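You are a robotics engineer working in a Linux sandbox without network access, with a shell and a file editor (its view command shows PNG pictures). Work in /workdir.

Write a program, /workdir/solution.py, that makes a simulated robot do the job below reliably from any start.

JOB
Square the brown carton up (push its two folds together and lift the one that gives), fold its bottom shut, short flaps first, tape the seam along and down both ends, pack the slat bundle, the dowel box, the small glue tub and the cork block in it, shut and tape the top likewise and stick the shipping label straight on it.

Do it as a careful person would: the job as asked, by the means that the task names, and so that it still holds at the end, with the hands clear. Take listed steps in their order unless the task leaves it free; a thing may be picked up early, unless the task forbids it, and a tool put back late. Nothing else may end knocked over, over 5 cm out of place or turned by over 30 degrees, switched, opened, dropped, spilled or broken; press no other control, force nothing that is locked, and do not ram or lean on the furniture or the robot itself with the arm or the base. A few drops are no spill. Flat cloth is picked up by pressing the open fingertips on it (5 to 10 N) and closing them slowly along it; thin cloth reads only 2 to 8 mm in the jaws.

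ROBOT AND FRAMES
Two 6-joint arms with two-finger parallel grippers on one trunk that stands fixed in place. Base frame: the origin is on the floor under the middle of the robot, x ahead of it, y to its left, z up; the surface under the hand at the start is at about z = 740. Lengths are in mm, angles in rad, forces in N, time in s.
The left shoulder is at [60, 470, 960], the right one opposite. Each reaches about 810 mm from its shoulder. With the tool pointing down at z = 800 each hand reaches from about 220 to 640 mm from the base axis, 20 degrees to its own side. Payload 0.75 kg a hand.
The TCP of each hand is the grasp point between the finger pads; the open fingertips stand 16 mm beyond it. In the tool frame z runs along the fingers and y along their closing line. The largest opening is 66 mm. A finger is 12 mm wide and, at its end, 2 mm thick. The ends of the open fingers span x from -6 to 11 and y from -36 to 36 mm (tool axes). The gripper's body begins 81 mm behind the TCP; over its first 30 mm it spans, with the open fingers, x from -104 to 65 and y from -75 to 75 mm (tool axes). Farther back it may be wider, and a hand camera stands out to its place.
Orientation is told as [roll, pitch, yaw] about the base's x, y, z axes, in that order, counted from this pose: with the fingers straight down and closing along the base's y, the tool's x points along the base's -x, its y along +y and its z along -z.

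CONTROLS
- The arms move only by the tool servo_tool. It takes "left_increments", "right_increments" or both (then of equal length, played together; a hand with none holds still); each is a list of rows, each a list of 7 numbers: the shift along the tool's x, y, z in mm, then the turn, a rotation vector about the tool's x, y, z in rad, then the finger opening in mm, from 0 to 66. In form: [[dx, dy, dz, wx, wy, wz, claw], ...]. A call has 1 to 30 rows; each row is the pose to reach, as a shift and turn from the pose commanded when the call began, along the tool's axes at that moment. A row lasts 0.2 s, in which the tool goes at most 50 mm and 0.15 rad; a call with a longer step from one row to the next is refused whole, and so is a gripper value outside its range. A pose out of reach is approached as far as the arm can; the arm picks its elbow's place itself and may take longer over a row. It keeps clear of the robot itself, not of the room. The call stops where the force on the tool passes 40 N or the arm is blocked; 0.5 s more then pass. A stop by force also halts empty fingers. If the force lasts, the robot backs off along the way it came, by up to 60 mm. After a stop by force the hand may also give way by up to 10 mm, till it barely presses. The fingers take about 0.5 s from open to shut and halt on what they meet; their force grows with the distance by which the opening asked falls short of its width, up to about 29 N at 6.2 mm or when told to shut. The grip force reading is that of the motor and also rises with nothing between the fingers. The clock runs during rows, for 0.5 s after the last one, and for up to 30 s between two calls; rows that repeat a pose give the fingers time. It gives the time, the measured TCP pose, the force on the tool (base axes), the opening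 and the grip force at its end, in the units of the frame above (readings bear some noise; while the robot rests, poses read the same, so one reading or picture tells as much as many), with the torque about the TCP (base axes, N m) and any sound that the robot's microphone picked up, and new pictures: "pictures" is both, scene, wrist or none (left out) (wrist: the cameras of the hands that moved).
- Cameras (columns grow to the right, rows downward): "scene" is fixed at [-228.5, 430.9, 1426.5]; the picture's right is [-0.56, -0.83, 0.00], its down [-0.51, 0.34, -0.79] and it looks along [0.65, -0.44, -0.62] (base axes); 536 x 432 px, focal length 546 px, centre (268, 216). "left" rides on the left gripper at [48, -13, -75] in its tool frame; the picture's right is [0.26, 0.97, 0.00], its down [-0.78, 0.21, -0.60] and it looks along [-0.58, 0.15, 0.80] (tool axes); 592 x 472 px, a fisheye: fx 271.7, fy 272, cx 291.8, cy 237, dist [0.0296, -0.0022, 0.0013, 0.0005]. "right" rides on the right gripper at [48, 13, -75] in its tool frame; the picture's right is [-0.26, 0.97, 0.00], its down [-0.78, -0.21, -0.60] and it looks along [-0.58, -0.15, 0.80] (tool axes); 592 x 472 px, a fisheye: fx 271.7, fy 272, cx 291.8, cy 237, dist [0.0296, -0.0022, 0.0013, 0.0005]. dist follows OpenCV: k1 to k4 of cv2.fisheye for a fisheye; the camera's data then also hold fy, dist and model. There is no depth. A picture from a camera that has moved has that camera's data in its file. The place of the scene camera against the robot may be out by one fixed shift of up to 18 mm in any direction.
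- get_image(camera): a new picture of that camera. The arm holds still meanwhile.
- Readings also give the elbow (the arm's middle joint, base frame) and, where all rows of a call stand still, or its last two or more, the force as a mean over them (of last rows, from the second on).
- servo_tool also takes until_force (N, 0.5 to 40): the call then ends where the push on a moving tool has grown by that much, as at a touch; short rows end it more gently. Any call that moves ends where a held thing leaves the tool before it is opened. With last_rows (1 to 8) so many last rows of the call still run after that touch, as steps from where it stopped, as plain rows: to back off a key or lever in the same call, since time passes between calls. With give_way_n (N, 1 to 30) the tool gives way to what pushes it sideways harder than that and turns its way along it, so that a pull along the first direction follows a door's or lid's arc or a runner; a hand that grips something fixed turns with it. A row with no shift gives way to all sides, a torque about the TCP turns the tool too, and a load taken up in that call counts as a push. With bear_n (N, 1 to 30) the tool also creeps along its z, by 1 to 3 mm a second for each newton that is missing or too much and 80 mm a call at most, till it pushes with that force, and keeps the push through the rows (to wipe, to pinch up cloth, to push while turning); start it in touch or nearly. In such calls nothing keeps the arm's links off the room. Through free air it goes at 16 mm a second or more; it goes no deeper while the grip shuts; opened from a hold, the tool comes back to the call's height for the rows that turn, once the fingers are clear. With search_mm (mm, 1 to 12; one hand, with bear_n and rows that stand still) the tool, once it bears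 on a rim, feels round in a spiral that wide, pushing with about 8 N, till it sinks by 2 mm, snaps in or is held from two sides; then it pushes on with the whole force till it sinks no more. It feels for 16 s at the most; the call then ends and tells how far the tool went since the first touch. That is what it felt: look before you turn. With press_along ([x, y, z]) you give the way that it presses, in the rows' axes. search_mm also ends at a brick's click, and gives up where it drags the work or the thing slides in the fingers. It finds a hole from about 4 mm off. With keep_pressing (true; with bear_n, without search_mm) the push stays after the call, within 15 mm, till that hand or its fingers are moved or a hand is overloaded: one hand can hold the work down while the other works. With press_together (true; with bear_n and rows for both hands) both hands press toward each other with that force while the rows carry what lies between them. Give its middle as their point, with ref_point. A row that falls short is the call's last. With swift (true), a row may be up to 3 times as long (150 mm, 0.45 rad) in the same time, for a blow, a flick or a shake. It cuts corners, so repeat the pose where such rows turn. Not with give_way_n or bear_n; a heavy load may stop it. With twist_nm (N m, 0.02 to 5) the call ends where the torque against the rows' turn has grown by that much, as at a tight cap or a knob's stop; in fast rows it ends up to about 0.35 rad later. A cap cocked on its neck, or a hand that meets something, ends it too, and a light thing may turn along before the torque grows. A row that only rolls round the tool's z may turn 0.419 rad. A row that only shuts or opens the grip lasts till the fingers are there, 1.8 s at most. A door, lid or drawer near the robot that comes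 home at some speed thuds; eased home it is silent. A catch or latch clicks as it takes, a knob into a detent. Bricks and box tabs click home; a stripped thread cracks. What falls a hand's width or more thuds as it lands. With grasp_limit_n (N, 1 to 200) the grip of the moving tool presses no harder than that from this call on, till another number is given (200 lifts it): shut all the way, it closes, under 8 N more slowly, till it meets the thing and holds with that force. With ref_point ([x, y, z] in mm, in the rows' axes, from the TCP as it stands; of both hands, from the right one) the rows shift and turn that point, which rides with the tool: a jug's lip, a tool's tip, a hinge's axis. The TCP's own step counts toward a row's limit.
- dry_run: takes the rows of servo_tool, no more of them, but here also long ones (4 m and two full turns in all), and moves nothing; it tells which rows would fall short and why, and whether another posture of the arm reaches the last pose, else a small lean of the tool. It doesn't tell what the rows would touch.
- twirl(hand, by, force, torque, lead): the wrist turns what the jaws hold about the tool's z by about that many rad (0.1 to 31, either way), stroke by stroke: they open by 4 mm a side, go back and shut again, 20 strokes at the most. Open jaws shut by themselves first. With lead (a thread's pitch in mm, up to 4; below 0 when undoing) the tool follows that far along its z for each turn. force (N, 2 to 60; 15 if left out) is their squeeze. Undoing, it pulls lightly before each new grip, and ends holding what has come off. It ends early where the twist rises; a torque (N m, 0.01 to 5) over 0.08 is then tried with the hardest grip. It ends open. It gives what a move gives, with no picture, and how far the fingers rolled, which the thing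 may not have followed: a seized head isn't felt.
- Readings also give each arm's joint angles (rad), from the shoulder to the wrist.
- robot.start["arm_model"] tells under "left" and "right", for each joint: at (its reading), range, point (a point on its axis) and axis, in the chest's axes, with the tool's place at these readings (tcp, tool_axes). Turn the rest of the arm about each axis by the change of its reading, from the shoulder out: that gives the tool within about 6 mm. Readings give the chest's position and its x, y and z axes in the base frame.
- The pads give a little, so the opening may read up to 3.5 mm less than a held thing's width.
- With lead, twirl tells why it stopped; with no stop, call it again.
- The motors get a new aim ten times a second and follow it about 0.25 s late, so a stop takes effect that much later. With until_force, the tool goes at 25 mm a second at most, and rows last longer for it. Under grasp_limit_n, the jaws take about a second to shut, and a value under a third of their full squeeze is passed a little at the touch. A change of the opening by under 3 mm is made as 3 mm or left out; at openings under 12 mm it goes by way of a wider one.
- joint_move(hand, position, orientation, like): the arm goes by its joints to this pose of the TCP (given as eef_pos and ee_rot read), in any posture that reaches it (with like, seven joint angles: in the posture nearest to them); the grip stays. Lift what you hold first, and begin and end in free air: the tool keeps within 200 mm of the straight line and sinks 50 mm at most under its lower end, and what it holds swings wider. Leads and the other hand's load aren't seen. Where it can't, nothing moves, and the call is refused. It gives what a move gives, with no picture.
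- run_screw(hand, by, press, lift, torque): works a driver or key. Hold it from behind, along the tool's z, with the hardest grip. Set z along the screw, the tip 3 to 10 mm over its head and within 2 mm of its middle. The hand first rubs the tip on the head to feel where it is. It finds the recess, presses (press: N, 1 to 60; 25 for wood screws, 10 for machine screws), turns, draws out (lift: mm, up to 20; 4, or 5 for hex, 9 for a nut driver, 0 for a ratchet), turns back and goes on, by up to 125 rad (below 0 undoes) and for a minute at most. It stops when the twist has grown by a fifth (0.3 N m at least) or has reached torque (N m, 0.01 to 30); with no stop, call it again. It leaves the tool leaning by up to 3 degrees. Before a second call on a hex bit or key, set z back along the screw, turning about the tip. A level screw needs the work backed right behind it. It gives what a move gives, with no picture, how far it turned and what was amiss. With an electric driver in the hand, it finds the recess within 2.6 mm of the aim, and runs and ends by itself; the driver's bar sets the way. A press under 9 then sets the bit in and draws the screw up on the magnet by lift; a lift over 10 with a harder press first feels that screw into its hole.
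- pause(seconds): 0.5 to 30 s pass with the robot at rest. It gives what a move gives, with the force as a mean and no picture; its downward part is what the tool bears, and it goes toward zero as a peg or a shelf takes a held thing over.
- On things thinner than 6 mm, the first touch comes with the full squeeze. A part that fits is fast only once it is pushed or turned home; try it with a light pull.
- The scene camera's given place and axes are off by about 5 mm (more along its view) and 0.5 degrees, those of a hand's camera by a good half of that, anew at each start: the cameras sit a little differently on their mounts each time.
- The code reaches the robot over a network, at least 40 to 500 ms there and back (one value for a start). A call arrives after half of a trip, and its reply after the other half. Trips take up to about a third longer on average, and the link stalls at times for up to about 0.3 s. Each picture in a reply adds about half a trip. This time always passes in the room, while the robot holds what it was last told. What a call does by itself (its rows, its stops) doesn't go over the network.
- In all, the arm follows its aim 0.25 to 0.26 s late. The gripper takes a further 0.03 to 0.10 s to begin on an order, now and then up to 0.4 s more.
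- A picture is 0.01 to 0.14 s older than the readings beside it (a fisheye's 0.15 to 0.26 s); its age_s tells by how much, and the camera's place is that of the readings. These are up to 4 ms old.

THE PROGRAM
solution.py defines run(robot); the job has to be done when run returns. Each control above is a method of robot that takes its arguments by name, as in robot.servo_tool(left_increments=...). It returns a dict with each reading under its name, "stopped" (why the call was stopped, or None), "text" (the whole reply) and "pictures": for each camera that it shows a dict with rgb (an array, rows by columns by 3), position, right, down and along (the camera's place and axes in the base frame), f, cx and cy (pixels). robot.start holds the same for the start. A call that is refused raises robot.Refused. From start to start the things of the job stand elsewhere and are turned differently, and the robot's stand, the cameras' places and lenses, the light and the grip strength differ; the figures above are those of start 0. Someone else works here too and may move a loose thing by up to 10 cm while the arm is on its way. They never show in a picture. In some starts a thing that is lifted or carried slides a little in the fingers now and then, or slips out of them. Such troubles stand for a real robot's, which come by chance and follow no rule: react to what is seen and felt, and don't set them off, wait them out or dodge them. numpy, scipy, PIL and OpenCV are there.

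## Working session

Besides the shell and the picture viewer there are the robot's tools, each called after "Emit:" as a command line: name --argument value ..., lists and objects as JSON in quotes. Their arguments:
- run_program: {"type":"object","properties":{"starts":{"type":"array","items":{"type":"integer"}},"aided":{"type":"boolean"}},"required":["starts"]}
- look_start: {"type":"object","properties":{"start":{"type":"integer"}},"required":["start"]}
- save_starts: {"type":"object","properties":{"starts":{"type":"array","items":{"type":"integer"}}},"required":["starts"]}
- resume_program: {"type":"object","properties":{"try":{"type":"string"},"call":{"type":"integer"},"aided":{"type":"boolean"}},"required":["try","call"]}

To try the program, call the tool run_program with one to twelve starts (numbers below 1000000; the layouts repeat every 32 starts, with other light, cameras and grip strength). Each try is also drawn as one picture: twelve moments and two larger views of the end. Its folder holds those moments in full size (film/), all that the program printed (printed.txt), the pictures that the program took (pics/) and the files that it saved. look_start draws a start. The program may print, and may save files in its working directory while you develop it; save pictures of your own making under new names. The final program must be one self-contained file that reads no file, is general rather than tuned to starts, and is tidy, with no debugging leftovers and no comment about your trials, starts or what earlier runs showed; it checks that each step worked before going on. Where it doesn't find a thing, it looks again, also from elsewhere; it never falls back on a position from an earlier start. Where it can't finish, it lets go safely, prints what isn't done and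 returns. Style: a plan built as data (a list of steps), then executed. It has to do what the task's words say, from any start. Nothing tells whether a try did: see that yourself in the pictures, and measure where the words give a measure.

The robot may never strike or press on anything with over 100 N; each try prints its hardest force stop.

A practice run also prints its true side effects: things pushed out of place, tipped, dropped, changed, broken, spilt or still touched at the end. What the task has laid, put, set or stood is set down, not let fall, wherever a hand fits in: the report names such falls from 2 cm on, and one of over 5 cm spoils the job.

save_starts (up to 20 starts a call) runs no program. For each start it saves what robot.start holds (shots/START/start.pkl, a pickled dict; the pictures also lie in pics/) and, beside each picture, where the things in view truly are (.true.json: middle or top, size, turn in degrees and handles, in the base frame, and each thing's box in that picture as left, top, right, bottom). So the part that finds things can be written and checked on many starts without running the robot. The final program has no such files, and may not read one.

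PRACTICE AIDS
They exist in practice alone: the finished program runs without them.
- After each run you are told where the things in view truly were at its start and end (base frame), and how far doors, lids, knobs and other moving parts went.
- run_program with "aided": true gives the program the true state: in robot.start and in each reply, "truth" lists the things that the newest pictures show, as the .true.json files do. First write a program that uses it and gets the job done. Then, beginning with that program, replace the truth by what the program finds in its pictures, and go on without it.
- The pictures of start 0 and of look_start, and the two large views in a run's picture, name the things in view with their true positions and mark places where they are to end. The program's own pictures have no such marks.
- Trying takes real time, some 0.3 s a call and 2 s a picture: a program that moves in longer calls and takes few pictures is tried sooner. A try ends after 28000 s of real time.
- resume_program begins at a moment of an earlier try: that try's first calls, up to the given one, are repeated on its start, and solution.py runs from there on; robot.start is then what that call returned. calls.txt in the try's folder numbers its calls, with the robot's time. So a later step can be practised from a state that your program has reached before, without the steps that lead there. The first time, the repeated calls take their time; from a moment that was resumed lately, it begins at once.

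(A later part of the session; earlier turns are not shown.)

```bash
cd /workdir && cat src/f_moves.py src/g_sight.py
```

```text
# ---------------------------------------------------------------- hand poses

PACK_LEAN = 25
FOLD_STYLES = list(itertools.product((0, 12, -12, 24, -24), (0, 180)))


def attitude(tilt=0.0, lean=0.0, roll=0.0):
    """A hand from above, tilted toward +y, and leaning toward its camera so that the pads' edges lead."""
    return rot(X, -tilt) @ rot(Z, roll) @ DOWN @ rot(Y, -lean)


def finger_at(p, R, side, opening, edge=0.0):
    """The tool pose that puts the tip of the finger on that side at p."""
    return pose(p, R) @ shift(-edge, -np.sign(R[:, 1] @ side) * opening / 2, -TIP)


def on_flap(carton, i, angle, radius, along, R, opening, off=0.0):
    """The waypoint at which the outer fingertip holds a flap at this angle against its crease."""
    hinge, face = carton.hinge(i), rot(X, angle)
    edge = np.interp(face[:, 1] @ R[:, 0], (-0.1, 0.1), (9, -6))
    T = hinge @ finger_at(face @ (along, BOARD / 2 + off, radius), R, Y, opening, edge)
    force = 0.0 if off else (450, 300)[i % 2] / radius * np.clip((angle - carton.flaps[i]) / 25, 0, 1)
    return T, opening, -force * hinge[:3, :3] @ face[:, 1]


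def raised(waypoint, height):
    return (shift(0, 0, height) @ waypoint[0], *waypoint[1:])


def backed(waypoint, distance):
    return waypoint[0] @ shift(0, 0, -distance), waypoint[1], 0 * Z


def watch_paths(arm, target, distance, side):
    """Tool poses from which the hand's camera sees the target from about this side, clear of the fingers."""
    paths = []
    for aside, slope, roll in itertools.product((0, 30, -30, 60, -60), (55, 42, 70), (0, 180, 90, -90)):
        out = rot(Z, heading(side) + aside) @ rot(Y, -slope) @ X
        R = axes(-out, x=-Z) @ rot(Z, roll) @ rot(Y, 12)
        paths.append([(pose(target + distance * out, R) @ shift(-arm.mount[:3, 3]), 66.0)])
    return paths


def lying(ground, corner):
    """The carton on its front wall, whose middle is at the ground pose, with its bottom toward the robot."""
    middle = (0, -WIDTH / 2 * cosd(corner), BOARD + WIDTH / 2 * sind(corner))
    return Carton(ground @ pose(middle, axes(-X, y=Z)), corner)


def ground_of(carton):
    return planar(*carton.walls()[2][0][:2, 3], heading(carton.T[:3, 0]) + 90, TABLE)


def swivelled(ground, share=1.0):
    """The ground pose, turned about the left fold if the right arm would be too soft in pushing on the other one."""
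    askew = heading(ground[:, 0])
    return ground @ turn(Z, -share * askew * (askew > 10), LENGTH / 2 * Y)


def arc_force(angle):
    """The forces inward and downward that raise the right fold and keep the fingertip in its groove."""
    down, moment = np.interp(angle, (12, 32, 58, 95), (2, 6, 9, 10)), np.interp(angle, (12, 32, 95), (200, 400, 550))
    return ((down * cosd(angle) + moment / WIDTH) / sind(angle), down) if angle < 100 else (0, 5)


def on_low_fold(ground, angle, style, off=0.0, up=0.0):
    """The waypoint at which closed fingers bar the way of the left fold: on the table until the wall is steep."""
    inward, down = arc_force(angle)
    height, weight = (1, 6) if angle < 50 else (8, 0)
    tip = (0, LENGTH / 2 + 2 + height / 4 + off, height + up)
    T = ground @ tip_at(tip, attitude(np.interp(angle, (45, 85), (32, 45)), *style))
    return T, 0.0, (off == 0) * (-(inward + 0.3 * down) * ground[:3, 1] - weight * Z)


def on_high_fold(ground, angle, style, off=0.0, up=0.0):
    """The waypoint at which the pad of the outer finger bears on the lying carton's right fold."""
    inward, down = arc_force(angle)
    fold = (0, -LENGTH / 2 - 2 - WIDTH * cosd(angle) - off, 4 + WIDTH * sind(angle) + up)
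    T = ground @ finger_at(fold, attitude(-np.interp(angle, (0, 100), (15, 40)), *style), -Y, 66)
    return T, 66.0, (off == 0) * (inward * ground[:3, 1] - down * Z)


def swivel_paths(grounds):
    """For the left and the right hand, ways to take the flat carton through these ground poses."""
    stops = [(grounds[0], 45), *((ground, 0) for ground in grounds), (grounds[-1], 45)]
    return [[[on_fold(ground, 2, style, 8, up) for ground, up in stops] for style in FOLD_STYLES]
            for on_fold in (on_low_fold, on_high_fold)]


def squaring_paths(stages):
    """For the left and the right hand, ways to take the lying carton through these ground poses and corner angles."""
    lows, highs = [], []
    barred, end = [stage for stage in stages[1:] if stage[1] < 100], stages[-1][0]
    for style in FOLD_STYLES:
        lows.append([on_low_fold(*stages[0], style, 8, up) for up in (45, 0)]
                    + [on_low_fold(*stage, style) for stage in barred]
                    + [on_low_fold(*barred[-1], style, *away) for away in ((45, 18), (100, 55), (170, 90))])
        highs.append([on_high_fold(*stages[0], style, 8, up) for up in (45, 0)]
                     + [on_high_fold(*stage, style) for stage in (*stages[1:], (end, 120), (end, 104))]
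                     + [on_high_fold(end, angle, style, 0.1, up) for angle, up in ((104, 0), (95, 2), (88, 20), (84, 70))])
    return lows, highs


def short_flap_paths(carton, i, angles):
    paths = []
    for spin, roll in itertools.product((0, 20, -20), (0, 180)):
        def at(angle, off=0.0):
            tilt, normal = np.interp(angle, (0, 45), (22, 28)), rot(X, angle)[:, 1]
            R = rot(normal, np.interp(angle, (0, 60), (spin, 0))) @ attitude(tilt, 7, roll)
            return on_flap(carton, i, angle, 58, 0, R, 28.0, off)

        paths.append([raised(at(angles[0], 9), 25), at(angles[0], 8), *map(at, angles)])
    return paths


def lever_paths(carton, i):
    """Astride a long flap, one fingertip folds the near short flap down; then the hand tips the long flap over it.

    The last six waypoints lead away again. Where the short flap follows the fingertip up, the hand stays tilted
    meanwhile, since an upright finger would jam between the two flaps.
    """
    paths, side, rest = [], 1 - i, carton.flaps[3]
    tilts = (42, 32, 15, 0, 0, 0) if i == 0 else (46, 46, 46, 46, 30, 0)
    for leans in ((30, 44), (38, 44)) if i == 0 else ((30, 30), (22, 22), (36, 38)):
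        def at(angle, inward, tilt, opening, off=0.0):
            radial, normal = vec(sind(angle), 0, cosd(angle)), vec(-cosd(angle), 0, sind(angle))
            tip = vec(-LENGTH / 2 - 2, -inward, -BOARD) + 36 * radial + (2 + off) * normal
            force = 0.0 if off else 8 * np.clip((angle - rest) / 25, 0, 1)
            R = attitude(-tilt, np.interp(tilt, (0, 44), leans), 90 * i)
            return carton.hinge(i) @ finger_at(tip * (side, 1, 1), R, -Y, opening, 9), opening, -force * Z

        paths.append([raised(at(rest, 22, 0, 44.0, 6), height) for height in (80, 40)]
                     + [at(rest, 12, 0, 26.0, 8), *(at(angle, 12, 0, 26.0) for angle in np.linspace(rest, 94, 4)),
                        at(94, 11, 10, 16.0), at(94, 9, 25, 12.0), at(94, 8, 44 + i, 12.0)]
                     + [at(*stage, 1) for stage in zip((92, 84, 72), (8, 11, 18), tilts, (26.0, 40.0, 50.0))]
                     + [raised(at(rest, 30, tilt, 50.0, 8), height) for tilt, height in zip(tilts[3:], (0, 30, 80))])
    return paths


def front_flap_paths(carton, angles):
    """Ways to fold the front flap right opposite the other hand, so that the carton does not turn."""
    return [[raised(on_flap(carton, 2, angles[0], 54, 66, R, 0.0, 14), height) for height in (20, 0)]
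            + [on_flap(carton, 2, angle, 54 - aside, 66 - aside, R, 0.0)
               for angle, aside in zip(angles, np.interp(angles, (50, 90), (0, 18)))]
            for R in (attitude(10, 48, -60), attitude(25, 45, -60), attitude(10, 55, -80), attitude(10, 42, -45))]


def back_flap_paths(carton, angles):
    """Ways to fold the back flap that end with a fingertip on either side of the seam."""
    paths = []
    for first, last in itertools.product((0, 20, -20, 35, -35), (0, -20)):
        def at(angle, off=0.0):
            spin, tilt = np.interp(angle, (20, 80), (first, last)), np.interp(angle, (0, 45, 90), (22, 30, 22))
            return on_flap(carton, 0, angle, 60, -70, rot(rot(X, angle)[:, 1], spin) @ attitude(tilt), 30.0, off=off)

        hold = carton.T @ tip_at((-74, 0, HEIGHT / 2 + 5), attitude(0, 30))
        paths.append([raised(at(angles[0], 12), 30), at(angles[0], 10), *map(at, angles),
                      (hold, 32.0, -9 * Z), (hold, 32.0, -18 * Z)])
    return paths


def pin_paths(carton):
    """Ways for closed fingers to pin the shut carton to the table, beside the tape's track."""
    return [[(carton.T @ finger_at((-15, 60, HEIGHT / 2 + height), rot(Z, side) @ attitude(0, 44), Y, 0, 9),
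              0.0, -force * Z) for height, force in ((30, 0), (2, 0), (2, 16))] for side in (-90, -70, -110, -50)]


def gun_paths(T):
    holds = [T @ turn(Z, yaw, GUN_HOLD[:3, 3]) @ GUN_HOLD for yaw in (0, 4, -4, 8, -8, 12, -12)]
    return [[(shift(0, 0, height) @ hold, 44.0) for height in (110, 30, 0)] for hold in holds]


def roller_at(carton, grip, x, z, tilt, push_x=0.0, push_z=0.0):
    """The waypoint that puts the roller at this place in the seam's plane and undoes half of the gun's droop."""
    R = axes(-Y, x=vec(sind(tilt), 0, -cosd(tilt))) @ blend(GUN_HOLD, inv(grip), 0.5)[:3, :3]
    return carton.T @ pose((x, 0, z), R) @ shift(-apply(grip, ROLLER)), 0.0, carton.T[:3, :3] @ (push_x, 0, push_z)


def pinch_paths(cartons, bend):
    """Ways to carry the carton through these poses by one of its long flaps, which at first is bent outward."""
    paths = []
    for spin, i, side in itertools.product((0, 20, -20, 35, -35, 45, -45), (0, 2), (1, -1)):
        hold = pose((0.6 * spin, 0, FLAP - 20), rot(Y, spin) @ axes(-Z, y=side * Y))
        flaps = [carton.hinge(i) @ turn(X, carton.flaps[i]) for carton in cartons]
        poses = [T @ hold for T in (flaps[0] @ turn(X, -bend, hold[:3, 3]), *flaps[1:])]
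        paths.append([(poses[0] @ shift(0, 0, -58), 32.0), *((T, 0.0) for T in poses),
                      (poses[-1] @ shift(0, 0, -70), 32.0)])
    return paths


def squeeze_path(cartons, side, opening, slant, roll=None):
    """Fingertips on a long wall while the carton turns over. They grip only when square to it: then they roll along."""
    path = []
    for n, carton in enumerate(cartons):
        stage, out = min(n, len(cartons) - 1 - n), side * carton.T[:3, 1]
        way = slant[0] * Z + slant[1] * np.cross(out, Z)
        if roll is None:
            R = axes(-out - way, x=Z)
        else:
            R = axes(-out - way * (stage < 2), x=carton.T[:3, 2]) @ rot(Z, roll)
        tip = apply(carton.T, -30 * Z) + out * (WIDTH / 2 + BOARD + 1) + (16 * out + 25 * Z) * (stage == 0)
        path.append((tip_at(tip - R[:, 0] * 9 * (roll is None), R), opening, -13.0 * (stage > 0) * out))
    return path


def shove_paths(cartons):
    """Ways for both fingertips to push the shut carton through these poses by its front wall."""
    return [[(carton.T @ tip_at((0, -WIDTH / 2 - off, up), rot(Y, spin) @ attitude(-tilt, 0, roll)), 66.0)
             for carton, off, up in zip(cartons, (30, 30, 11, 11), (80, 0, 0, 0))]
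            for spin, tilt, roll in itertools.product((0, 25, -25), (20, 32), (90, -90))]


def top_hold(name, lean, offset=0.0):
    """The tool pose, in an item's axes, that holds it by its sides."""
    return tip_at((offset, 0, SIZES[name][2] / 2 - 15), attitude(0, lean))


def grasp_paths(name, T, lean, askew, offset=0.0):
    """Ways down to an item; the hand may come so many degrees askew, since the item then turns into the grip."""
    paths = []
    skews = itertools.product((0, 8, -8, 16, -16, 23, -23), (0, 10, -10))
    skews = sorted((skew for skew in skews if norm(skew) <= askew), key=norm)
    for (tilt, yaw), side in itertools.product(skews, range(0, 360, 30 if name == "tub" else 180)):
        hold = T @ turn(Z, side) @ pose((offset, 0, 0), rot(Z, yaw) @ rot(X, tilt)) @ top_hold(name, lean)
        paths.append([(shift(0, 0, height) @ hold, 66.0) for height in (75, 28, 0)])
    return paths


def stow_path(carton, name, column, row, below, offset):
    """The way into the carton: a long item enters end first, and the hand's rail tilts clear of the short flap."""
    path = []
    for height in (175 - below, 130, 100, 80, 55, 25, 0):
        pitch = np.interp(height, (50, 100), (0, 30)) * (name == "slat")
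        inward = 0.25 * pitch or np.interp(height + below, (70, 150), (0, row))
        rest = BOARD * 1.5 - HEIGHT / 2 + below + SIZES[name][2] / 2
        spot = carton.T @ shift(column, inward - row, rest + 5 + height) @ turn(Y, -column / 5.5) @ turn(Z, -90)
        path.append((spot @ top_hold(name, PACK_LEAN - pitch, offset), 0.0))
    return path


def label_holds():
    """Tool poses, in the label's axes, that pinch the end that overhangs the feeder's bar."""
    return [tip_at((-26 * sind(side), -42 - 11.5 * sind(side) ** 2, 0), rot(Z, -side) @ rot(X, -slope) @ axes(Y, y=up * Z))
            @ shift(-2.5, 0, 0)
            for slope in (15, 25, 33) for side in (0, 30, -30, 55, -55, 80, -80, -95) for up in (1, -1)]


def label_paths(T, holds):
    """Ways in to the label's end from the side and then straight up with it."""
    return [[(shift(-40 * unit((T @ hold)[:3, 2] * (1, 1, 0))) @ T @ hold, 26.0), (T @ hold, 26.0),
             (shift(0, 0, 90) @ T @ hold, 0.0)] for hold in holds]


def press_paths(T, spots):
    """Ways to press both fingertips on each of these spots of the label."""
    return [[(T @ tip_at((x, y, height), R) @ shift(-6, 0, 0), 22.0, -force * Z)
             for x, y in spots for height, force in ((14, 0), (1, 0), (1, 14), (1, 14), (1, 0), (14, 0))]
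            for R in (attitude(0, lean, roll) for lean in (8, 30, 45) for roll in (0, 180, -45, 135, -90, 90, 45, -135))]


# ---------------------------------------------------------------- seeing

# Log ratios of red to green and of green to blue in per cent, counted from those of the table. The robot is grey.
TINTS = dict(grey=(-8, -11), slate=(-20, -23), blue=(-36, -40), green=(-50, 14), mint=(-29, -3), table=(0, 0),
             tan=(5, 16), orange=(20, 48), red=(58, 0))
COLOURS = [*TINTS, "white"]
CARD = "tan orange"
TABLE_AREA = (490, 0), (340, 720)

# The height of each thing's middle over the table, and the boxes that it shows. A flat square stands for a disc.
LOOKS = dict(
    leaflet=(4, [("white", (15, 0, 0), (30, 420, 0))]),
    carton=(0, [(CARD, (0, -75, 5), (241, 370, 10))]),
    gun=(29, [("red", (-88, -17, 0), (129, 20, 26)), ("red", (35, 8, 27), (74, 74, 0)),
              ("orange red", (35, 8, 24), (110, 110, 0))]),
    feeder=(75, [("white", (0, 0, 0), (76, 114, 0)), ("slate blue white", (0, 26, -38), (120, 118, 74))]),
    slat=(15, [("blue slate", (0, 0, 0), (42, 46, 30)), ("tan orange white blue slate", (0, 0, 0), (140, 46, 30))]),
    dowel=(17, [("green mint", (0, 0, 0), (85, 52, 34))]),
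    tub=(17, [("red", (0, 0, 17), (55, 55, 0))]),
    cork=(14, [(CARD, (0, 0, 0), (90, 50, 28))]),
    label=(0, [("white", (0, 0, 0), (76, 114, 0))]))

# Places along and above the carton's middle that the tape has to cover, with the least contrast that it shows there.
TAPE_TRACK = np.array([(117, 14, 14), (117, 33, 14), *((x, 50, 32) for x in np.linspace(93, -93, 7)),
                       (-117, 33, 14), (-117, 14, 14)])


def shades_of(view):
    """For each pixel its two tints and its log brightness, in per cent."""
    red, green, blue = cv2.split(100 * np.log(cv2.GaussianBlur(view.rgb.astype(np.float32), (0, 0), 0.6) + 6))
    return cv2.merge([red - green, green - blue, green])


def sample(image, uv, how=cv2.INTER_LINEAR):
    values = cv2.remap(image, uv.reshape(len(uv), -1, 2).astype(np.float32), None, how)
    return values.reshape(uv.shape[:-1] + image.shape[2:])


def ground_grid(middle, half, pitch):
    xs, ys = (np.arange(m - h, m + h, pitch) for m, h in zip(middle, half))
    return np.stack(np.meshgrid(xs, ys, TABLE, indexing="ij"), -1)[:, :, 0]


def table_tint(views, points):
    shades = np.array([sample(shades_of(view), view.project(points)) for view in views])
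    return np.median(shades[shades[..., 2] > np.percentile(shades[..., 2], 95) - 45], 0)[:2]


def classify(view, tint):
    """Gives each pixel of the view the number of its colour."""
    view.shades = shades_of(view)
    tints = cv2.GaussianBlur(view.shades[..., :2], (0, 0), 0.8) - tint
    view.colours = np.argmin([((tints - t) ** 2).sum(2) for t in np.float32([*TINTS.values()])], 0).astype(np.uint8)
    view.colours[(view.colours < 2) & (view.shades[..., 2] > 505.0 + 25 * view.colours)] = COLOURS.index("white")
    view.colours[view.shades[..., 2] + view.shades[..., 0] < 350] = COLOURS.index("grey")
    return view


def among(colours, names):
    return np.array([colour in names.split() for colour in COLOURS])[colours]


def colour_map(views, grid, names, screens=()):
    """For each point the share of the views that show one of these colours; near and steep views count most."""
    votes, total, screens = 0, 0, Solids(screens)
    for view in views:
        colours, sight = sample(view.colours, view.project(grid), cv2.INTER_NEAREST), view.eye - grid
        shown = (colours > 0) & ~screens.hide(grid.reshape(-1, 3), view.eye).reshape(colours.shape)
        weight = shown * (300 * sight[..., 2] / norm(sight) ** 2) ** 4
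        votes, total = votes + weight * among(colours, names), total + weight
    return np.float32(votes / (total + 1e-4))


def search(views, looks, near=None, turns=(), screens=(), pitch=4.0):
    """The likeliest poses of a thing: anywhere on the table, or near a pose and turned from it by one of these."""
    height, parts = looks
    if near is None:
        grid, yaws = ground_grid(*TABLE_AREA, pitch), np.arange(-180, 180, 7.5)
    else:
        grid, yaws = ground_grid(near[:2, 3], (130 + parts[0][2][0],) * 2, pitch), heading(near[:, 0]) + turns
    scores = np.zeros((len(yaws), *grid.shape[:2]))
    for names, centre, size in parts:
        seen = colour_map(views, grid + (height + centre[2] + size[2] / 2) * Z, names, screens)
        span = pitch * ((norm(vec(*centre[:2])) + norm(vec(*size[:2])) / 2 + 24) // pitch)
        around = ground_grid((pitch / 2, pitch / 2), (span + pitch / 2,) * 2, pitch)
        for score, yaw in zip(scores, yaws):
            local = (around @ rot(Z, yaw) - centre)[..., :2]
            out = norm(local) - size[0] / 2 if size[0] == size[1] else (abs(local) - vec(*size[:2]) / 2).max(2)
            inside, rim = out < 0, (out >= 0) & (out < 16)
            score += cv2.filter2D(seen, -1, inside / inside.sum() - rim / rim.sum(), borderType=cv2.BORDER_REPLICATE)
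    for _ in range(3):
        k, i, j = np.unravel_index(scores.argmax(), scores.shape)
        if scores[k, i, j] > 0.12 * len(parts):
            yield planar(*grid[i, j, :2], yaws[k], TABLE + height)
        scores[:, norm(grid - grid[i, j]) < 40] = -1


def edge_pieces(size):
    """Pairs of points that cut the edges of a box, or the rim of a disc, into short pieces."""
    if size[0] == size[1]:
        lines = [np.array([size[0] / 2 * vec(cosd(a), sind(a), 0) for a in range(0, 361, 15)])]
    else:
        corners = np.unique(CORNERS * size, axis=0)
        lines = [np.linspace(a, b, int(np.sqrt(norm(a - b))))
                 for a, b in itertools.combinations(corners, 2) if (a != b).sum() == 1 and norm(a - b) > 12]
    return np.concatenate([np.stack([line[:-1], line[1:]], 1) for line in lines])


def visible(view, points, solids):
    return view.frames(points) & ~solids.hide(points, view.eye) & (view.past_robot(points) > -8)


def find_edges(view, pieces, inner, names, blur):
    """Looks across the pieces for edges that have one of these colours on their inner side.

    Gives for each piece the direction across it, how far off its edge is, how sure that is and whether it is in view.
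    """
    middles, ends = pieces.mean(1), view.project(pieces)
    across = unit(np.cross(pieces[:, 1] - pieces[:, 0], middles - view.eye))
    across *= np.where(((middles - inner) * across).sum(1) < 0, -1, 1)[:, None]
    stride = view.project(middles + across) - view.project(middles)
    step = np.maximum(0.9 / np.maximum(norm(stride), 0.01), blur / 4)[:, None]
    offsets = np.arange(-13, 14) * step
    uv = np.linspace(ends[:, 0], ends[:, 1], 5, axis=1)[:, None] + (offsets[..., None] * stride[:, None])[:, :, None]
    shades, colours = sample(view.shades, uv), sample(view.colours, uv, cv2.INTER_NEAREST)
    contrast = norm(np.median(shades[:, 2:] - shades[:, :-2], 2) * (1.5, 2, 1))
    before, peak, after = contrast[:, 1:-3], contrast[:, 2:-2], contrast[:, 3:-1]
    offsets = offsets[:, 3:-3] + step * (after - before) / np.maximum(4 * peak - 2 * before - 2 * after, 1e-3)
    weights = (peak >= np.maximum(before, after)) * peak ** 4 / (peak ** 4 + 10.0 ** 4)
    open_view = (colours > 0) | (view.past_robot(middles) > 10)[:, None, None]
    weights *= among(colours[:, :-6], names).mean(2) * (0.15 + 0.85 * open_view[:, 6:].mean(2))
    weights *= np.exp(-0.5 * offsets ** 2 / (blur ** 2 + step ** 2))
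    sure = weights.sum(1)
    shown = open_view[:, 9:18].mean((1, 2)) > 0.7
    return across / np.hypot(blur, step), (weights * offsets).sum(1) / (sure + 1e-6) / np.hypot(blur, step[:, 0]), sure, shown


def fit(views, model, spread, names, screens, blurs, start=0.0):
    """Moves the boxes that model(x) gives onto the edges in the views; x is expected within spread of zero.

    Gives a score, the share of the edges that were found, and x.
    """
    x, boxes = spread * 0 + start, model(spread * 0)
    local = [edge_pieces(size) for _, size in boxes]
    owner, local = np.repeat(range(len(boxes)), list(map(len, local))), np.concatenate(local)

    def place(x):
        boxes = model(x)
        T = np.array([T for T, _ in boxes])[owner]
        return local @ T[:, :3, :3].transpose(0, 2, 1) + T[:, None, :3, 3], T[:, :3, 3], boxes

    for n, blur in enumerate(blurs):
        pieces, inner, boxes = place(x)
        middles, solids = pieces.mean(1), Solids([*boxes, *screens])
        if n % 4 == 0:
            motion = np.stack([place(x + e)[0].mean(1) - middles for e in np.eye(len(x))], -1)
        A, b, found, missed = np.diag(spread ** -2.0), -x / spread ** 2, 0, 0
        for view in views:
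            k = visible(view, middles, solids)
            if k.any():
                across, off, sure, shown = find_edges(view, pieces[k], inner[k], names, blur)
                J = np.einsum("ni,nij->nj", across, motion[k])
                JW = J.T * sure / (sure + 0.3)
                A, b = A + JW @ J, b + JW @ off
                found, missed = found + np.minimum(sure, 1)[shown].sum(), missed + np.maximum(1 - sure, 0)[shown].sum()
        x = x + 1.2 * np.linalg.solve(A, b)
    return found - missed / 2 - 2 * np.log1p((x / spread) ** 2).sum(), found / (found + missed + 8), x


def colour_misses(views, boxes, names, screens):
    """For each box, how many of its points are seen neither white nor in its own colours, and how many at all."""
    counts, screens = np.zeros((2, len(boxes))), Solids(screens)
    for i, ((T, size), own) in enumerate(zip(boxes, names)):
        shares = [(0.3,) if side == min(size) else (-0.33, 0, 0.33) for side in size]
        points = apply(T, size * list(itertools.product(*shares)))
        for view in views:
            colours = sample(view.colours, view.project(points), cv2.INTER_NEAREST)
            colours = colours[((colours > 0) | (view.past_robot(points) > 10)) & visible(view, points, screens)]
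            counts[:, i] += (~among(colours, own + " white")).sum(), len(colours)
    return counts


def best(fits):
    return max(fits, key=lambda result: result[0], default=(0, 0, None))


def fit_thing(views, name, T, spread, screens=()):
    """The score, the share of edges found and the pose of the thing's best match near T."""
    def model(x):
        return [(T @ nudge(x) @ shift(*middle), vec(*size)) for _, middle, size in LOOKS[name][1]]

    names = [own for own, _, _ in LOOKS[name][1]]
    score, share, x = fit(views, model, spread, " ".join(names), screens, (6, 5, 4, 3, 2, 1.5, 1.2, 1.2))
    steep = [view for view in views if unit(view.eye - T[:3, 3]) @ T[:3, 2] > 0.55]
    wrong, seen = colour_misses(steep, model(x), names, screens)
    likely = (wrong < 0.7 * seen + 1).all()
    return score - 100 * (not likely), share * likely, T @ nudge(x)


def fit_carton(views, carton, spread, screens=()):
    """Likewise for the carton; the spread is that of its place (3), attitude (3), corner and upper flaps (4)."""
    def varied(x):
        T = shift(carton.T[:3, 3]) @ nudge(x) @ pose(R=carton.T[:3, :3])
        return Carton(T, carton.corner + x[6], carton.flaps + np.r_[x[7:], np.zeros(4)])

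    def fits(starts, blurs):
        for start in starts:
            score, share, x = fit(views, lambda x: varied(x).boxes(), spread, CARD, screens, blurs, start)
            wrong, _ = colour_misses(views, varied(x).boxes(), itertools.repeat(CARD), screens)
            yield score - 2 * wrong.sum(), share, x

    coarse, fine, each = (9, 7, 5, 4, 3, 2, 1.5, 1.5), (5, 3, 2, 1.5), np.eye(len(spread))
    match = best(fits([0], coarse))
    for i in np.flatnonzero(spread[:7] > 5):
        if match[1] < 0.55:
            match = best([match, *fits([match[2] + k * spread * each[i] for k in (-1.2, 1.2)], coarse)])
    for i in 7 + np.flatnonzero(spread[7:] > 5):
        changes = np.linspace(0, 90, 6) - carton.flaps[i - 7]
        starts = [match[2] + (change - match[2][i]) * each[i] for change in changes if abs(change) < 2.5 * spread[i]]
        match = best([match, *fits(starts, fine)])
    return *match[:2], varied(match[2])


def tape_contrast(views, carton):
    """For each place of the tape's track, how much more orange it is than the card on either side of it."""
    points = apply(carton.T, [[(x, y, z) for y in (-54, -44, 44, 54, -10, 0, 10)] for x, z, _ in TAPE_TRACK])
    contrast, solids = np.zeros(len(points)), Solids(carton.boxes())
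    for view in views:
        uv = view.project(points)
        orange, shown = sample(view.shades, uv)[..., :2].sum(2), sample(view.colours, uv, cv2.INTER_NEAREST) > 0
        shown &= visible(view, points.reshape(-1, 3), solids).reshape(shown.shape)
        for i in np.flatnonzero(shown[:, :4].any(1) & shown[:, 4:].any(1)):
            card, tape = (np.median(orange[i, side][shown[i, side]]) for side in (slice(4), slice(4, 7)))
            contrast[i] = max(contrast[i], tape - card)
    return contrast
```

```bash
cd /workdir && cat src/h_state.py; sed -n 1,370p src/i_steps.py
```

```text
# ---------------------------------------------------------------- what is known

RESTING = vec(12, 12, 2, 0.2, 0.2, 7)
ALOFT = vec(10, 10, 10, 4, 4, 6)
STOWED = vec(8, 8, 4, 3, 3, 6)
IN_HAND = vec(6, 1.5, 6, 2, 6, 2)
SEEN, SURE = 0.28, 0.36


def upright(T, height):
    return planar(*T[:2, 3], heading(T[:, 0]), height)


class Job:
    """The robot, and where the carton and the other things were last seen."""

    def __init__(self, link):
        self.robot = Robot(link)
        self.carton, self.mishaps, self.views = None, [], []
        self.things, self.homes = {}, {}
        self.held, self.first_grips, self.ways_back = {}, {}, {}
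        self.tints, self.ground, self.bare = {}, None, None

    def find_all(self, views):
        """Finds the table's colour, height and extent, and the things on it; tells whether all were seen."""
        grid = ground_grid(*TABLE_AREA, 10).reshape(-1, 3)
        bare = (abs(grid - (480, 0, TABLE)) < (170, 600, 1)).all(1)
        for arm in (*self.robot.arms, None):
            own = [view for view in views if view.arm is arm]
            if arm is None:
                bare &= colour_map([view for view in views if view.arm], grid, "table") > 0.8
            self.tints[arm] = table_tint(own, grid[bare])
            for view in own:
                classify(view, self.tints[view.arm])
        found = {}
        for name in ("leaflet", "carton", "gun", "feeder", *SIZES):
            _, share, found[name] = best(fit_thing(views, name, T, RESTING + 6 * np.eye(6)[2])
                                         for T in search(views, LOOKS[name]))
            print('  F', name, round(share, 2), end='')  #dev
            if share < SEEN:
                return False
        self.robot.level(np.median([TABLE + LOOKS[name][0] - T[2, 3] for name, T in found.items()]) * Z)
        found = {name: upright(T, TABLE + LOOKS[name][0]) for name, T in found.items()}
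        for name in ("carton", "leaflet"):
            found[name] = found[name] @ turn(Z, 180 * (found[name][0, 0] < 0), LOOKS[name][1][0][1])
        self.carton, self.things = lying(found.pop("carton"), 2), found
        corners = np.concatenate([apply(T, CORNERS * size) for T, size in self.boxes()])
        self.ground = cv2.convexHull(np.float32(corners[:, :2]))
        report_all(self, views)  #dev
        return True

    def boxes(self, without=None):
        return [box for name, T in self.things.items() if name != without for box in boxes_of(name, T)]

    def scene(self, carton=None, without=None):
        work = boxes_of(without, self.things[without]) if without in self.things else []
        return Scene((carton or self.carton).boxes() + work, self.boxes(without))

    def look(self, arm=None, balls=loaded_balls):
        view = self.robot.look(arm)
        view.robot_balls = np.concatenate([balls(one, one.joints + one.offset, one.width) for one in self.robot.arms])
        return view

    def glance(self, *arms, balls=loaded_balls):
        """Pictures from these hands and from the scene camera; balls tells what may be in their way."""
        return [classify(self.look(arm, balls), self.tints[arm]) for arm in (None, *arms)]

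    def observe(self, *expected, spread=RESTING, corner=4, flaps=0):
        """Finds the carton near one of these states, of which the first is the likeliest.

        Corner and flaps tell by how many degrees these angles are in doubt.
        """
        views = self.views = self.glance(*self.robot.arms)
        screens = self.boxes()
        spread, expected = np.r_[spread, corner, np.ones(4) + flaps], expected or [self.carton]

        def match(carton, T):
            score, share, found = fit_carton(views, carton.changed(T=T), spread, screens)
            return score + 15 * (carton is expected[0]), share, found

        fits = [match(carton, carton.T) for carton in expected]
        for carton in expected if best(fits)[1] < 0.5 else ():
            T, size = carton.hull()
            looks = T[2, 3] - TABLE, [(CARD, (0, 0, level * size[2]), size * (1, 1, 0)) for level in (-0.4, 0, 0.4)]
            fits += [match(carton, moved @ inv(T) @ carton.T)
                     for moved in search(views, looks, T, np.arange(-35, 36, 7), screens)]
        _, share, carton = best(fits)
        report_carton(self, views, expected, best(fits))  #dev
        require(share > SURE, "the carton is not where it should be")
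        self.carton = carton.folded(90, 90, 90) if carton.shut else carton
        return self.carton

    def spot(self, name, views, anywhere=False):
        """Looks for a thing near its last place; tells whether the views show it."""
        near, screens = self.things[name], [self.carton.hull(), *self.boxes(name)]
        turns = np.zeros(1) if name == "tub" else np.arange(-82.5, 91, 7.5)
        guesses = search(views, LOOKS[name], None if anywhere else near, turns, screens)
        guesses = [upright(near, TABLE + LOOKS[name][0]), *guesses]
        score, share, T = best(fit_thing(views, name, T, RESTING, screens) for T in guesses)
        report_thing(self, name, score, share, T)  #dev
        found = share > (SEEN if gap(T, guesses[0])[0] < 8 else SURE)
        if found:
            self.things[name] = T
        return found

    def hold(self, arm, name, grip):
        """Notes that the hand holds a thing at this pose in the tool's axes."""
        balls = box_balls(SIZES[name]) if name in SIZES else dict(gun=GUN_BALLS, label=LABEL_BALLS)[name]
        self.things.pop(name, None)
        self.held[arm], arm.load, arm.cargo = (name, grip), (WEIGHTS[name], grip[:3, 3]), placed(grip, balls)

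    def take(self, arm, name, grip, way_back):
        """Notes that the hand has gripped a thing, and by which path it would put it back."""
        self.hold(arm, name, grip)
        self.first_grips[arm], self.ways_back[arm] = grip, way_back

    def see_grip(self, arm):
        """Sees how the held thing has slid and turned between the pads, and gives its pose in the tool's axes."""
        (name, grip), views = self.held[arm], self.glance(arm, balls=arm_balls)
        score, share, T = fit_thing(views, name, arm.now @ grip, IN_HAND, self.carton.boxes())
        report_grip(self, arm, score, share, T)  #dev
        if share > SURE:
            slid = inv(arm.now @ grip) @ T
            self.hold(arm, name, grip @ pose(slid[:3, 3] * (X + Z), from_rotvec(rotvec(slid) * Y)))
        return self.held[arm][1]

    def let_go(self, arm, waypoint):
        name, grip = self.held.pop(arm)
        arm.load, arm.cargo = (0.0, 0 * Z), arm.cargo[:0]
        if name != "label":
            self.things[name] = arm.aim @ grip
        self.robot.go(arm, waypoint, hold=3)
        return name


# ---------------------------------------------------------------- steps

WORK_PLACE = planar(392, -65, -33)
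PACK_PLACE = planar(388, 28, -26)
SURVEY = [(0.77, -0.03, 1.59, -0.14, 0.86, 0.88), (1.37, -0.2, 2.03, -1.02, 1.28, -1.73),
          (-0.17, 0.7, 0.85, 0.93, 1.87, -1.22), (-0.09, 0.35, 1.66, 1.17, 1.0, -1.04),
          (-0.44, -0.2, 2.4, 1.33, 1.08, -1.23), (-0.15, 0.55, 1.68, 1.53, 1.42, 1.19),
          (0.7, 0.15, 1.98, 1.29, -0.57, 2.6), (0.45, 0.1, 2.22, -1.01, -0.53, 2.23),
          (0.6, 0.45, 1.1, 0, 1.4, 0.6), (0.85, 0.3, 1.3, 0, 1.6, 0.85), (0, 0.45, 1.1, 0, 1.45, 0),
          (0, 0.1, 1.55, 0, 1.55, 0)]

# For each item: its place along the carton and toward its front, the height of what lies below, the grip's offset.
SLOTS = dict(slat=(-42, 0, 0, 36), dowel=(42, 26, 0, 10), tub=(-42, 36, 30, 0), cork=(42, 26, 34, 10))


def survey(job):
    """Looks around from many postures, which shows both how the arms truly stand and where the things are."""
    robot, views = job.robot, []
    for arm in robot.arms:
        robot.jump(arm, HOME)
    for aside in (0, 0.15, -0.15):
        for posture in (*SURVEY, HOME):
            robot.swing({arm: [posture + aside * vec(0, 0, 0, 0, 0, 4)] for arm in robot.arms}, hold=3)
            views += [job.look(arm) for arm in robot.arms]
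        views.append(job.look())
        if calibrate(robot, views) > 150 and job.find_all(views):
            return
        views.clear()
    raise Failure("not all things are to be seen")


def reach(job, options, cartons=(), without=None, enough=20.0, least=-2.0):
    """Chooses a path for each arm and takes the hands to their first waypoints; gives the numbers of the paths."""
    robot = job.robot
    idle = [arm for arm in robot.arms if arm not in options]
    scenes = [job.scene(carton, without) for carton in cartons or [job.carton]]
    margin, picks = choose(options, scenes, *idle, enough=enough)
    print("  pick", round(margin, 1), *[f"{a.name[0]}{v[0]}" for a, v in (picks or {}).items()])  #dev
    if margin < float(os.environ.get('EX', -2)): explain(options, scenes, *idle)  #dev
    require(margin > least, "the hands cannot get there")
    for arm, (number, postures) in picks.items():
        opening = options[arm][number][0][1]
        if opening < arm.opening:
            robot.go(arm, opening)
        travel(robot, arm, postures[0], job.scene())
        if opening > arm.opening:
            robot.go(arm, opening)
    robot.settle(*picks, within=3)
    return {arm: number for arm, (number, _) in picks.items()}


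def enter(job, arm, paths, **how):
    """Takes one hand to the start of the best of these paths, and gives that path."""
    return paths[reach(job, {arm: paths}, **how)[arm]]


def approach(job, ways, **how):
    """Takes the hands to the carton, looks at it again and gives their paths for where it is now.

    For a carton, ways gives the paths that are open to each arm and the states that it goes through.
    """
    for _ in range(4):
        planned = job.carton
        numbers = reach(job, *ways(planned), **how)
        if near(job.observe().T, planned.T):
            options = ways(job.carton)[0]
            return {arm: options[arm][number] for arm, number in numbers.items()}
    raise Failure("the carton does not stay in its place")


def margin_of(job, options, cartons=(None,), without=None, enough=20.0):
    return choose(options, [job.scene(carton, without) for carton in cartons], enough=enough)[0]


def near(A, B, distance=14, angle=5):
    return max(gap(A, B) / vec(distance, angle)) < 1


def park(job, *arms):
    for arm in arms or job.robot.arms:
        if abs(arm.q - HOME).max() > 0.1:
            travel(job.robot, arm, HOME, job.scene())


def part(paths, first, last=None):
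    return {arm: path[first:last] for arm, path in paths.items()}


def withdraw(robot, arm, distance=60, way=None):
    """Ends a push and draws the hand back, or the given way, as far as the arm easily can."""
    way = -arm.aim[:3, 2] if way is None else way
    poses = (shift(d * way) @ arm.aim for d in np.linspace(distance, 8, 8))
    robot.go(arm, 0 * Z, next((T for T in poses if continued(arm, arm.q, T) is not None), arm.aim), step=15, hold=1)


def watch(job, arm, target, distance=330, side=None):
    """Points the hand's camera at the target from this side, or else from the shoulder's, if the arm can."""
    paths = watch_paths(arm, target, distance, arm.shoulder - target if side is None else side)
    if arm not in job.held and choose({arm: paths}, [job.scene()], job.robot.other(arm))[0] > 10:
        enter(job, arm, paths)
        job.robot.go(arm, arm.aim)


def locate(job, arm, name):
    """Where a thing is now; if it is not seen at once, the hand goes to look for it."""
    last = job.things[name][:3, 3]
    for n, target in enumerate([None, last, *(last + rot(Z, a) @ (120 * X) for a in (0, 120, 240))]):
        if n:
            watch(job, arm, target)
        if job.spot(name, job.glance(arm), anywhere=n > 1):
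            return job.things[name]
    raise Failure(f"the {name} is not to be seen")


def at_work(height=HEIGHT / 2 + FLAP):
    return shift(0, 0, TABLE + height) @ WORK_PLACE


def at_packing():
    return Carton(shift(0, 0, TABLE + HEIGHT / 2 + 2) @ PACK_PLACE, 90, [0] * 4 + [90] * 4)


def work_room():
    """Balls that fill the room on the table in which the carton is going to stand."""
    return np.concatenate([placed(shift(0, 0, TABLE + 20) @ T, box_balls(vec(LENGTH + 14, WIDTH + 14, 40)))
                           for T in (WORK_PLACE, PACK_PLACE)])


def free_spot(job, name, taken, middle, yaws, rating):
    """A pose for the thing on the table, away from all else and from the taken balls, that is rated well."""
    T, balls = job.things[name], balls_of(name, np.eye(4))
    solids, spots = Solids([job.carton.hull(), *job.boxes(name)]), []
    for x, y, _ in ground_grid(middle, (160, 240), 25).reshape(-1, 3):
        if x > 335 and cv2.pointPolygonTest(job.ground, (x, y), True) > 25:
            for spot in (planar(x, y, yaw, T[2, 3]) for yaw in yaws):
                room = min(solids.distance(placed(spot, balls)), Solids(boxes_of(name, spot)).distance(taken), 45)
                spots.append((room - norm(vec(x, y) - middle) / 12, room, spot))
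    rated = ((min(room - 15, rating(spot)), spot) for _, room, spot in sorted(spots, key=lambda s: -s[0])[:50])
    margin, spot = max(rated, key=lambda r: r[0], default=(-np.inf, None))
    print('  spot', name, round(margin, 1), spot is not None and (spot[:2, 3].round(), round(heading(spot[:, 0]))))  #dev
    require(margin > -10, f"there is no free spot for the {name}")
    return spot


def move_item(job, name, taken):
    """Puts an item where it is out of the way and can be taken the way it is packed."""
    arm = job.robot.left
    T = locate(job, arm, name)

    def margin(T, lean, askew):
        return margin_of(job, {arm: grasp_paths(name, T, lean, askew)}, without=name, enough=8) - askew / 4

    lean, askew = max(itertools.product((35, 43, 50, 24, 12), (0, 13, 19, 26)), key=lambda style: margin(T, *style))
    print('  style', lean, askew)  #dev
    spot = free_spot(job, name, taken, (470, 380), range(0, 180, 45),
                     lambda T: min(margin(T, lean, 0), packing_margin(job, name, T, 0)))
    pick(job, arm, name, lambda T: grasp_paths(name, T, lean, askew), top_hold(name, lean))
    set_down(job, arm, grasp_paths(name, shift(0, 0, 2) @ spot, lean, 0))
    locate(job, arm, name)


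def packing_margin(job, name, T, askew):
    paths = grasp_paths(name, T, PACK_LEAN, askew, SLOTS[name][3])
    return margin_of(job, {job.robot.left: paths}, [at_packing()], name, enough=8)


def make_room(job):
    """Moves what lies where the carton is going to stand, or where the hands must get at its folds."""
    left, right = job.robot.arms
    grounds = [swivelled(ground_of(job.carton), share) for share in (0, 0.5, 1)]
    hands = [hand_balls(*on_fold(T, 2, (0, 0), 10)[:2]) for T in grounds for on_fold in (on_low_fold, on_high_fold)]
    sweeps = [placed(T @ shift(0, -67, 10), box_balls(vec(241, 370, 24))) for T in grounds if not near(T, grounds[0])]
    taken = np.concatenate([work_room() + (0, 0, 0, 12), *hands, *sweeps])

    def in_the_way(name):
        return Solids(boxes_of(name, job.things[name])).distance(taken) < 8

    def gun_margin(T):
        return min(margin_of(job, {right: gun_paths(T)}, [carton], "gun", 10) for carton in (job.carton, Carton(at_work(), 90)))

    for name in filter(in_the_way, SIZES):
        move_item(job, name, taken)
    if in_the_way("gun") or gun_margin(job.things["gun"]) < 5:
        before_label = placed(job.things["feeder"], np.array([(0, -130, 0, 40)]))
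        spot = free_spot(job, "gun", np.r_[taken, before_label], (540, -350), range(-45, 46, 15), gun_margin)
        take_gun(job)
        set_down(job, right, gun_paths(spot))
        locate(job, right, "gun")
    park(job)


def squeeze(job, force):
    inward = ground_of(job.carton)[:3, 1]
    job.robot.move(dict(zip(job.robot.arms, ([-force * inward - 7 * Z], [force * inward]))), hold=4)


def clamp(job, paths, height):
    """Pushes the folds together, with the right fingertip at this height over the table; tells whether they are held."""
    robot, inward = job.robot, ground_of(job.carton)[:3, 1]
    (left, low), (right, high) = ((arm, paths[arm][1][0]) for arm in robot.arms)
    robot.move({left: [shift(0, 0, 14) @ low], right: [shift(0, 0, 5) @ high]}, step=12, hold=2)
    robot.settle(left, right)
    robot.move({left: [(low, -7 * Z)], right: [(shift(0, 0, -10) @ high, -4 * Z)]}, step=4, hold=4)
    print('  touch', round(left.now[2, 3] - low[2, 3], 1), round(right.now[2, 3] - high[2, 3] + 9.2, 1))  #dev
    if left.now[2, 3] > low[2, 3] + 5 or right.now[2, 3] > high[2, 3] - 2:
        return False
    level = right.now[2, 3] + height
    start = shift(0, 0, level - high[2, 3]) @ high
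    robot.go(right, (start, 0 * Z), shift(16 * inward) @ start, step=5, hold=2)
    for _ in range(3):
        if abs(level - right.now[2, 3]) > 0.4:
            robot.go(right, shift((level - right.now[2, 3]) * Z + inward) @ right.aim, hold=1)
    squeeze(job, 9)
    print('  contact', round(right.now[2, 3] - level, 1), round((right.now - high - left.now + low)[:3, 3] @ inward, 1))  #dev
    return abs(right.now[2, 3] - level - 0.5) < 2.2 and (right.now - high - left.now + low)[:3, 3] @ inward < 27


def swivel(job):
    """Turns the flat carton between both hands if it lies too far askew to be pushed open."""
    robot = job.robot

    def ways(carton):
        grounds = [swivelled(ground_of(carton), share) for share in (0, 0, 0.33, 0.67, 1, 1)]
        return dict(zip(robot.arms, swivel_paths(grounds[1:-1]))), [lying(ground, 2) for ground in grounds]

    for _ in range(3):
        if job.carton.corner > 7 or heading(ground_of(job.carton)[:, 0]) <= 10:
            return
        paths = approach(job, ways)
        ground = ground_of(job.carton) @ shift(8 * Y)
        turns = [swivelled(ground, share) @ inv(ground) for share in np.linspace(0, clamp(job, paths, 6), 5)]
        robot.move({arm: [(T @ arm.aim, T[:3, :3] @ arm.push) for T in turns] for arm in robot.arms}, step=8, hold=3)
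        robot.move({arm: [0 * Z, *(turns[-1] @ T for T, _, _ in paths[arm][1::-1])] for arm in robot.arms}, step=10)
        job.observe(lying(turns[-1] @ ground, 2), lying(ground, 2))


def break_open(job, paths):
    """Pushes the folds together and lifts the right one, which gives only if it is pushed between its two boards."""
    robot, right, ground = job.robot, job.robot.right, ground_of(job.carton) @ shift(8 * Y)
    if clamp(job, paths, 8):
        robot.go(right, shift(0, 0, 24) @ right.aim, step=4, hold=1)
        for force in (18, 23):
            squeeze(job, force - 3)
            squeeze(job, force)
            if job.observe(lying(ground, 12), lying(ground @ turn(X, -4, LENGTH / 2 * Y), 2), corner=3).corner > 7:
                return True
        squeeze(job, 9)
        robot.go(right, shift(0, 0, -22) @ right.aim, step=4)
    robot.move({arm: [0 * Z, paths[arm][1], paths[arm][0]] for arm in robot.arms}, step=10)
    return False


def square_up(job):
    """Opens the lying carton well past square, since its creases spring back. Meanwhile it slides to the right."""
    robot = job.robot
    left, right = robot.arms
    if job.carton.corner > 75:
        return
    flat = job.carton.corner < 7
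    angles = [a for a in (20, 32, 45, 55, 63, 73, 83, 92, 105, 117, 129, 140) if a > job.carton.corner + 5]

    def ways(carton, slide):
        ground = ground_of(carton)
        stages = [(ground, 2 if flat else carton.corner)]
        stages += [(ground @ shift(0, 8 - np.interp(a, (max(angles[0], 63), 92), (0, slide)), 0), a) for a in angles]
        cartons = [lying(*stage) for stage in (stages[0], *stages)]
        cartons += [lying(stages[-1][0], angle) for angle in (120, 104, 104, 95, 88, 84)]
        return dict(zip(robot.arms, squaring_paths(stages))), cartons

    slide = max((130, 170, 90, 210, 50, 0),
                key=lambda slide: margin_of(job, *ways(job.carton, slide)) - abs(slide - 130 * flat) / 20)
    print('  slide', slide)  #dev
    for _ in range(5):
        paths = approach(job, lambda carton: ways(carton, slide))
        end = ground_of(ways(job.carton, slide)[1][-1])
        if not flat:
            robot.move(part(paths, 0, 2), step=10, hold=2)
            robot.settle(left, right)
        if not flat or break_open(job, paths):
            break
        job.observe(lying(ground_of(job.carton), 2))
    else:
        raise Failure("the fold does not give")
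    job.mishaps = [*(lying(end, corner) for corner in (84, 2, 20, 40, 62)), lying(ground_of(job.carton), 2)]
    last = len(paths[left]) - 3
    robot.move(part(paths, 2, last), step=7, hold=2)
    robot.move({left: [0 * Z], right: [-16 * Z + 2 * end[:3, 1]]}, hold=2)
    rel(job, '95', left, right)  #dev
    robot.go(left, *paths[left][last:], step=15)
    robot.go(right, *paths[right][last:-6], step=8, hold=6)
    robot.go(right, *paths[right][-6:], step=7, hold=2)
    require(job.observe(*job.mishaps, corner=7).corner > 75, "the carton springs back")


def stand_up(job):
    """Stands the lying carton on its top flaps at the work place."""
    if job.carton.T[2, 2] < 0.5:
        stages = ((0.15, 70), (0.4, 100), (0.7, 90), (1, 45), (1, 2))
        carry(job, [shift(0, 0, height) @ blend(job.carton.T, at_work(), t) for t, height in stages], bend=14)


def carry(job, poses, bend=0):
    """Pinches a long flap with the hand that is better placed and takes the carton through these poses."""
    robot = job.robot

    def ways(carton, arm):
        cartons = [carton.changed(T=T) for T in (carton.T, carton.T, *poses, poses[-1])]
        return {arm: pinch_paths(cartons[1:-1], bend)}, cartons

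    arm = max(robot.arms, key=lambda arm: margin_of(job, *ways(job.carton, arm)))
    park(job, robot.other(arm))
    path = approach(job, lambda carton: ways(carton, arm))[arm]
    job.mishaps = [job.carton, job.carton.changed(T=poses[-1])]
    robot.go(arm, path[0], path[1][0], step=15, hold=2)
    robot.go(arm, 0.0, hold=4)
    arm.load = (0.05, 0 * Z)
    robot.go(arm, *path[2:-2], step=14, hold=2)
    grip = inv(job.observe(job.carton.changed(T=poses[-2]), spread=ALOFT).T) @ arm.aim
    robot.go(arm, poses[-2] @ grip, step=10)
    robot.go(arm, poses[-1] @ grip, step=8, hold=2)
    arm.load = (0.0, 0 * Z)
    robot.go(arm, path[-1][1], hold=3)
    withdraw(robot, arm, 70)
    job.observe(job.carton.changed(T=poses[-1]))
    job.mishaps = []


def slide_to_work(job):
    goal = at_work(job.carton.T[2, 3] - TABLE)
    if not near(job.carton.T, goal) and not job.carton.trapped:
        carry(job, [blend(job.carton.T, goal, t) for t in (0.5, 1)])
        require(near(job.carton.T, goal, 25, 8), "the carton is not at the work place")


def fold_short_flaps(job):
    """Creases both short flaps; the right hand stays on the far one."""
    robot, angles = job.robot, np.linspace(0, 93, 9)
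    left, right = robot.arms
    if job.carton.trapped:
        return

    def ways(carton):
        carton = carton.changed(corner=90)
        return ({left: short_flap_paths(carton, 3, angles), right: short_flap_paths(carton, 1, angles)},
                [carton.folded(angle) for angle in (0, 0, *angles)])

    paths = approach(job, ways)
    robot.move(paths, step=7)
    robot.call("pause", seconds=15)
    robot.go(left, *paths[left][-2:-5:-1], (paths[left][-5][0], 0 * Z), backed(paths[left][-5], 40), step=10, hold=1)
    carton = job.carton.changed(corner=np.clip(job.carton.corner, 87, 93))
    flaps = job.observe(carton.folded(94, *carton.flaps[[0, 2]], 55), flaps=(3, 25, 3, 25)).flaps
    require(flaps[1] > 75 and flaps[3] > 30, "the short flaps are not folded")


def lever(job, i):
    """Tips a long flap over the short ones with the left hand; gives a function that takes the hand away again."""
    robot, left = job.robot, job.robot.left

    def ways(carton):
        angles = [0] * 7 + [35] * 4 + [20] * 2 + [8] * 4
        return {left: lever_paths(carton, i)}, [carton.folded(90, *(angle, -5)[::1 - i]) for angle in angles]

    path, hinge = approach(job, ways)[left], job.carton.hinge(i)
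    robot.go(left, *path[:-6], step=6, hold=2)

    def leave():
        moved = job.carton.hinge(i) @ inv(hinge)
```

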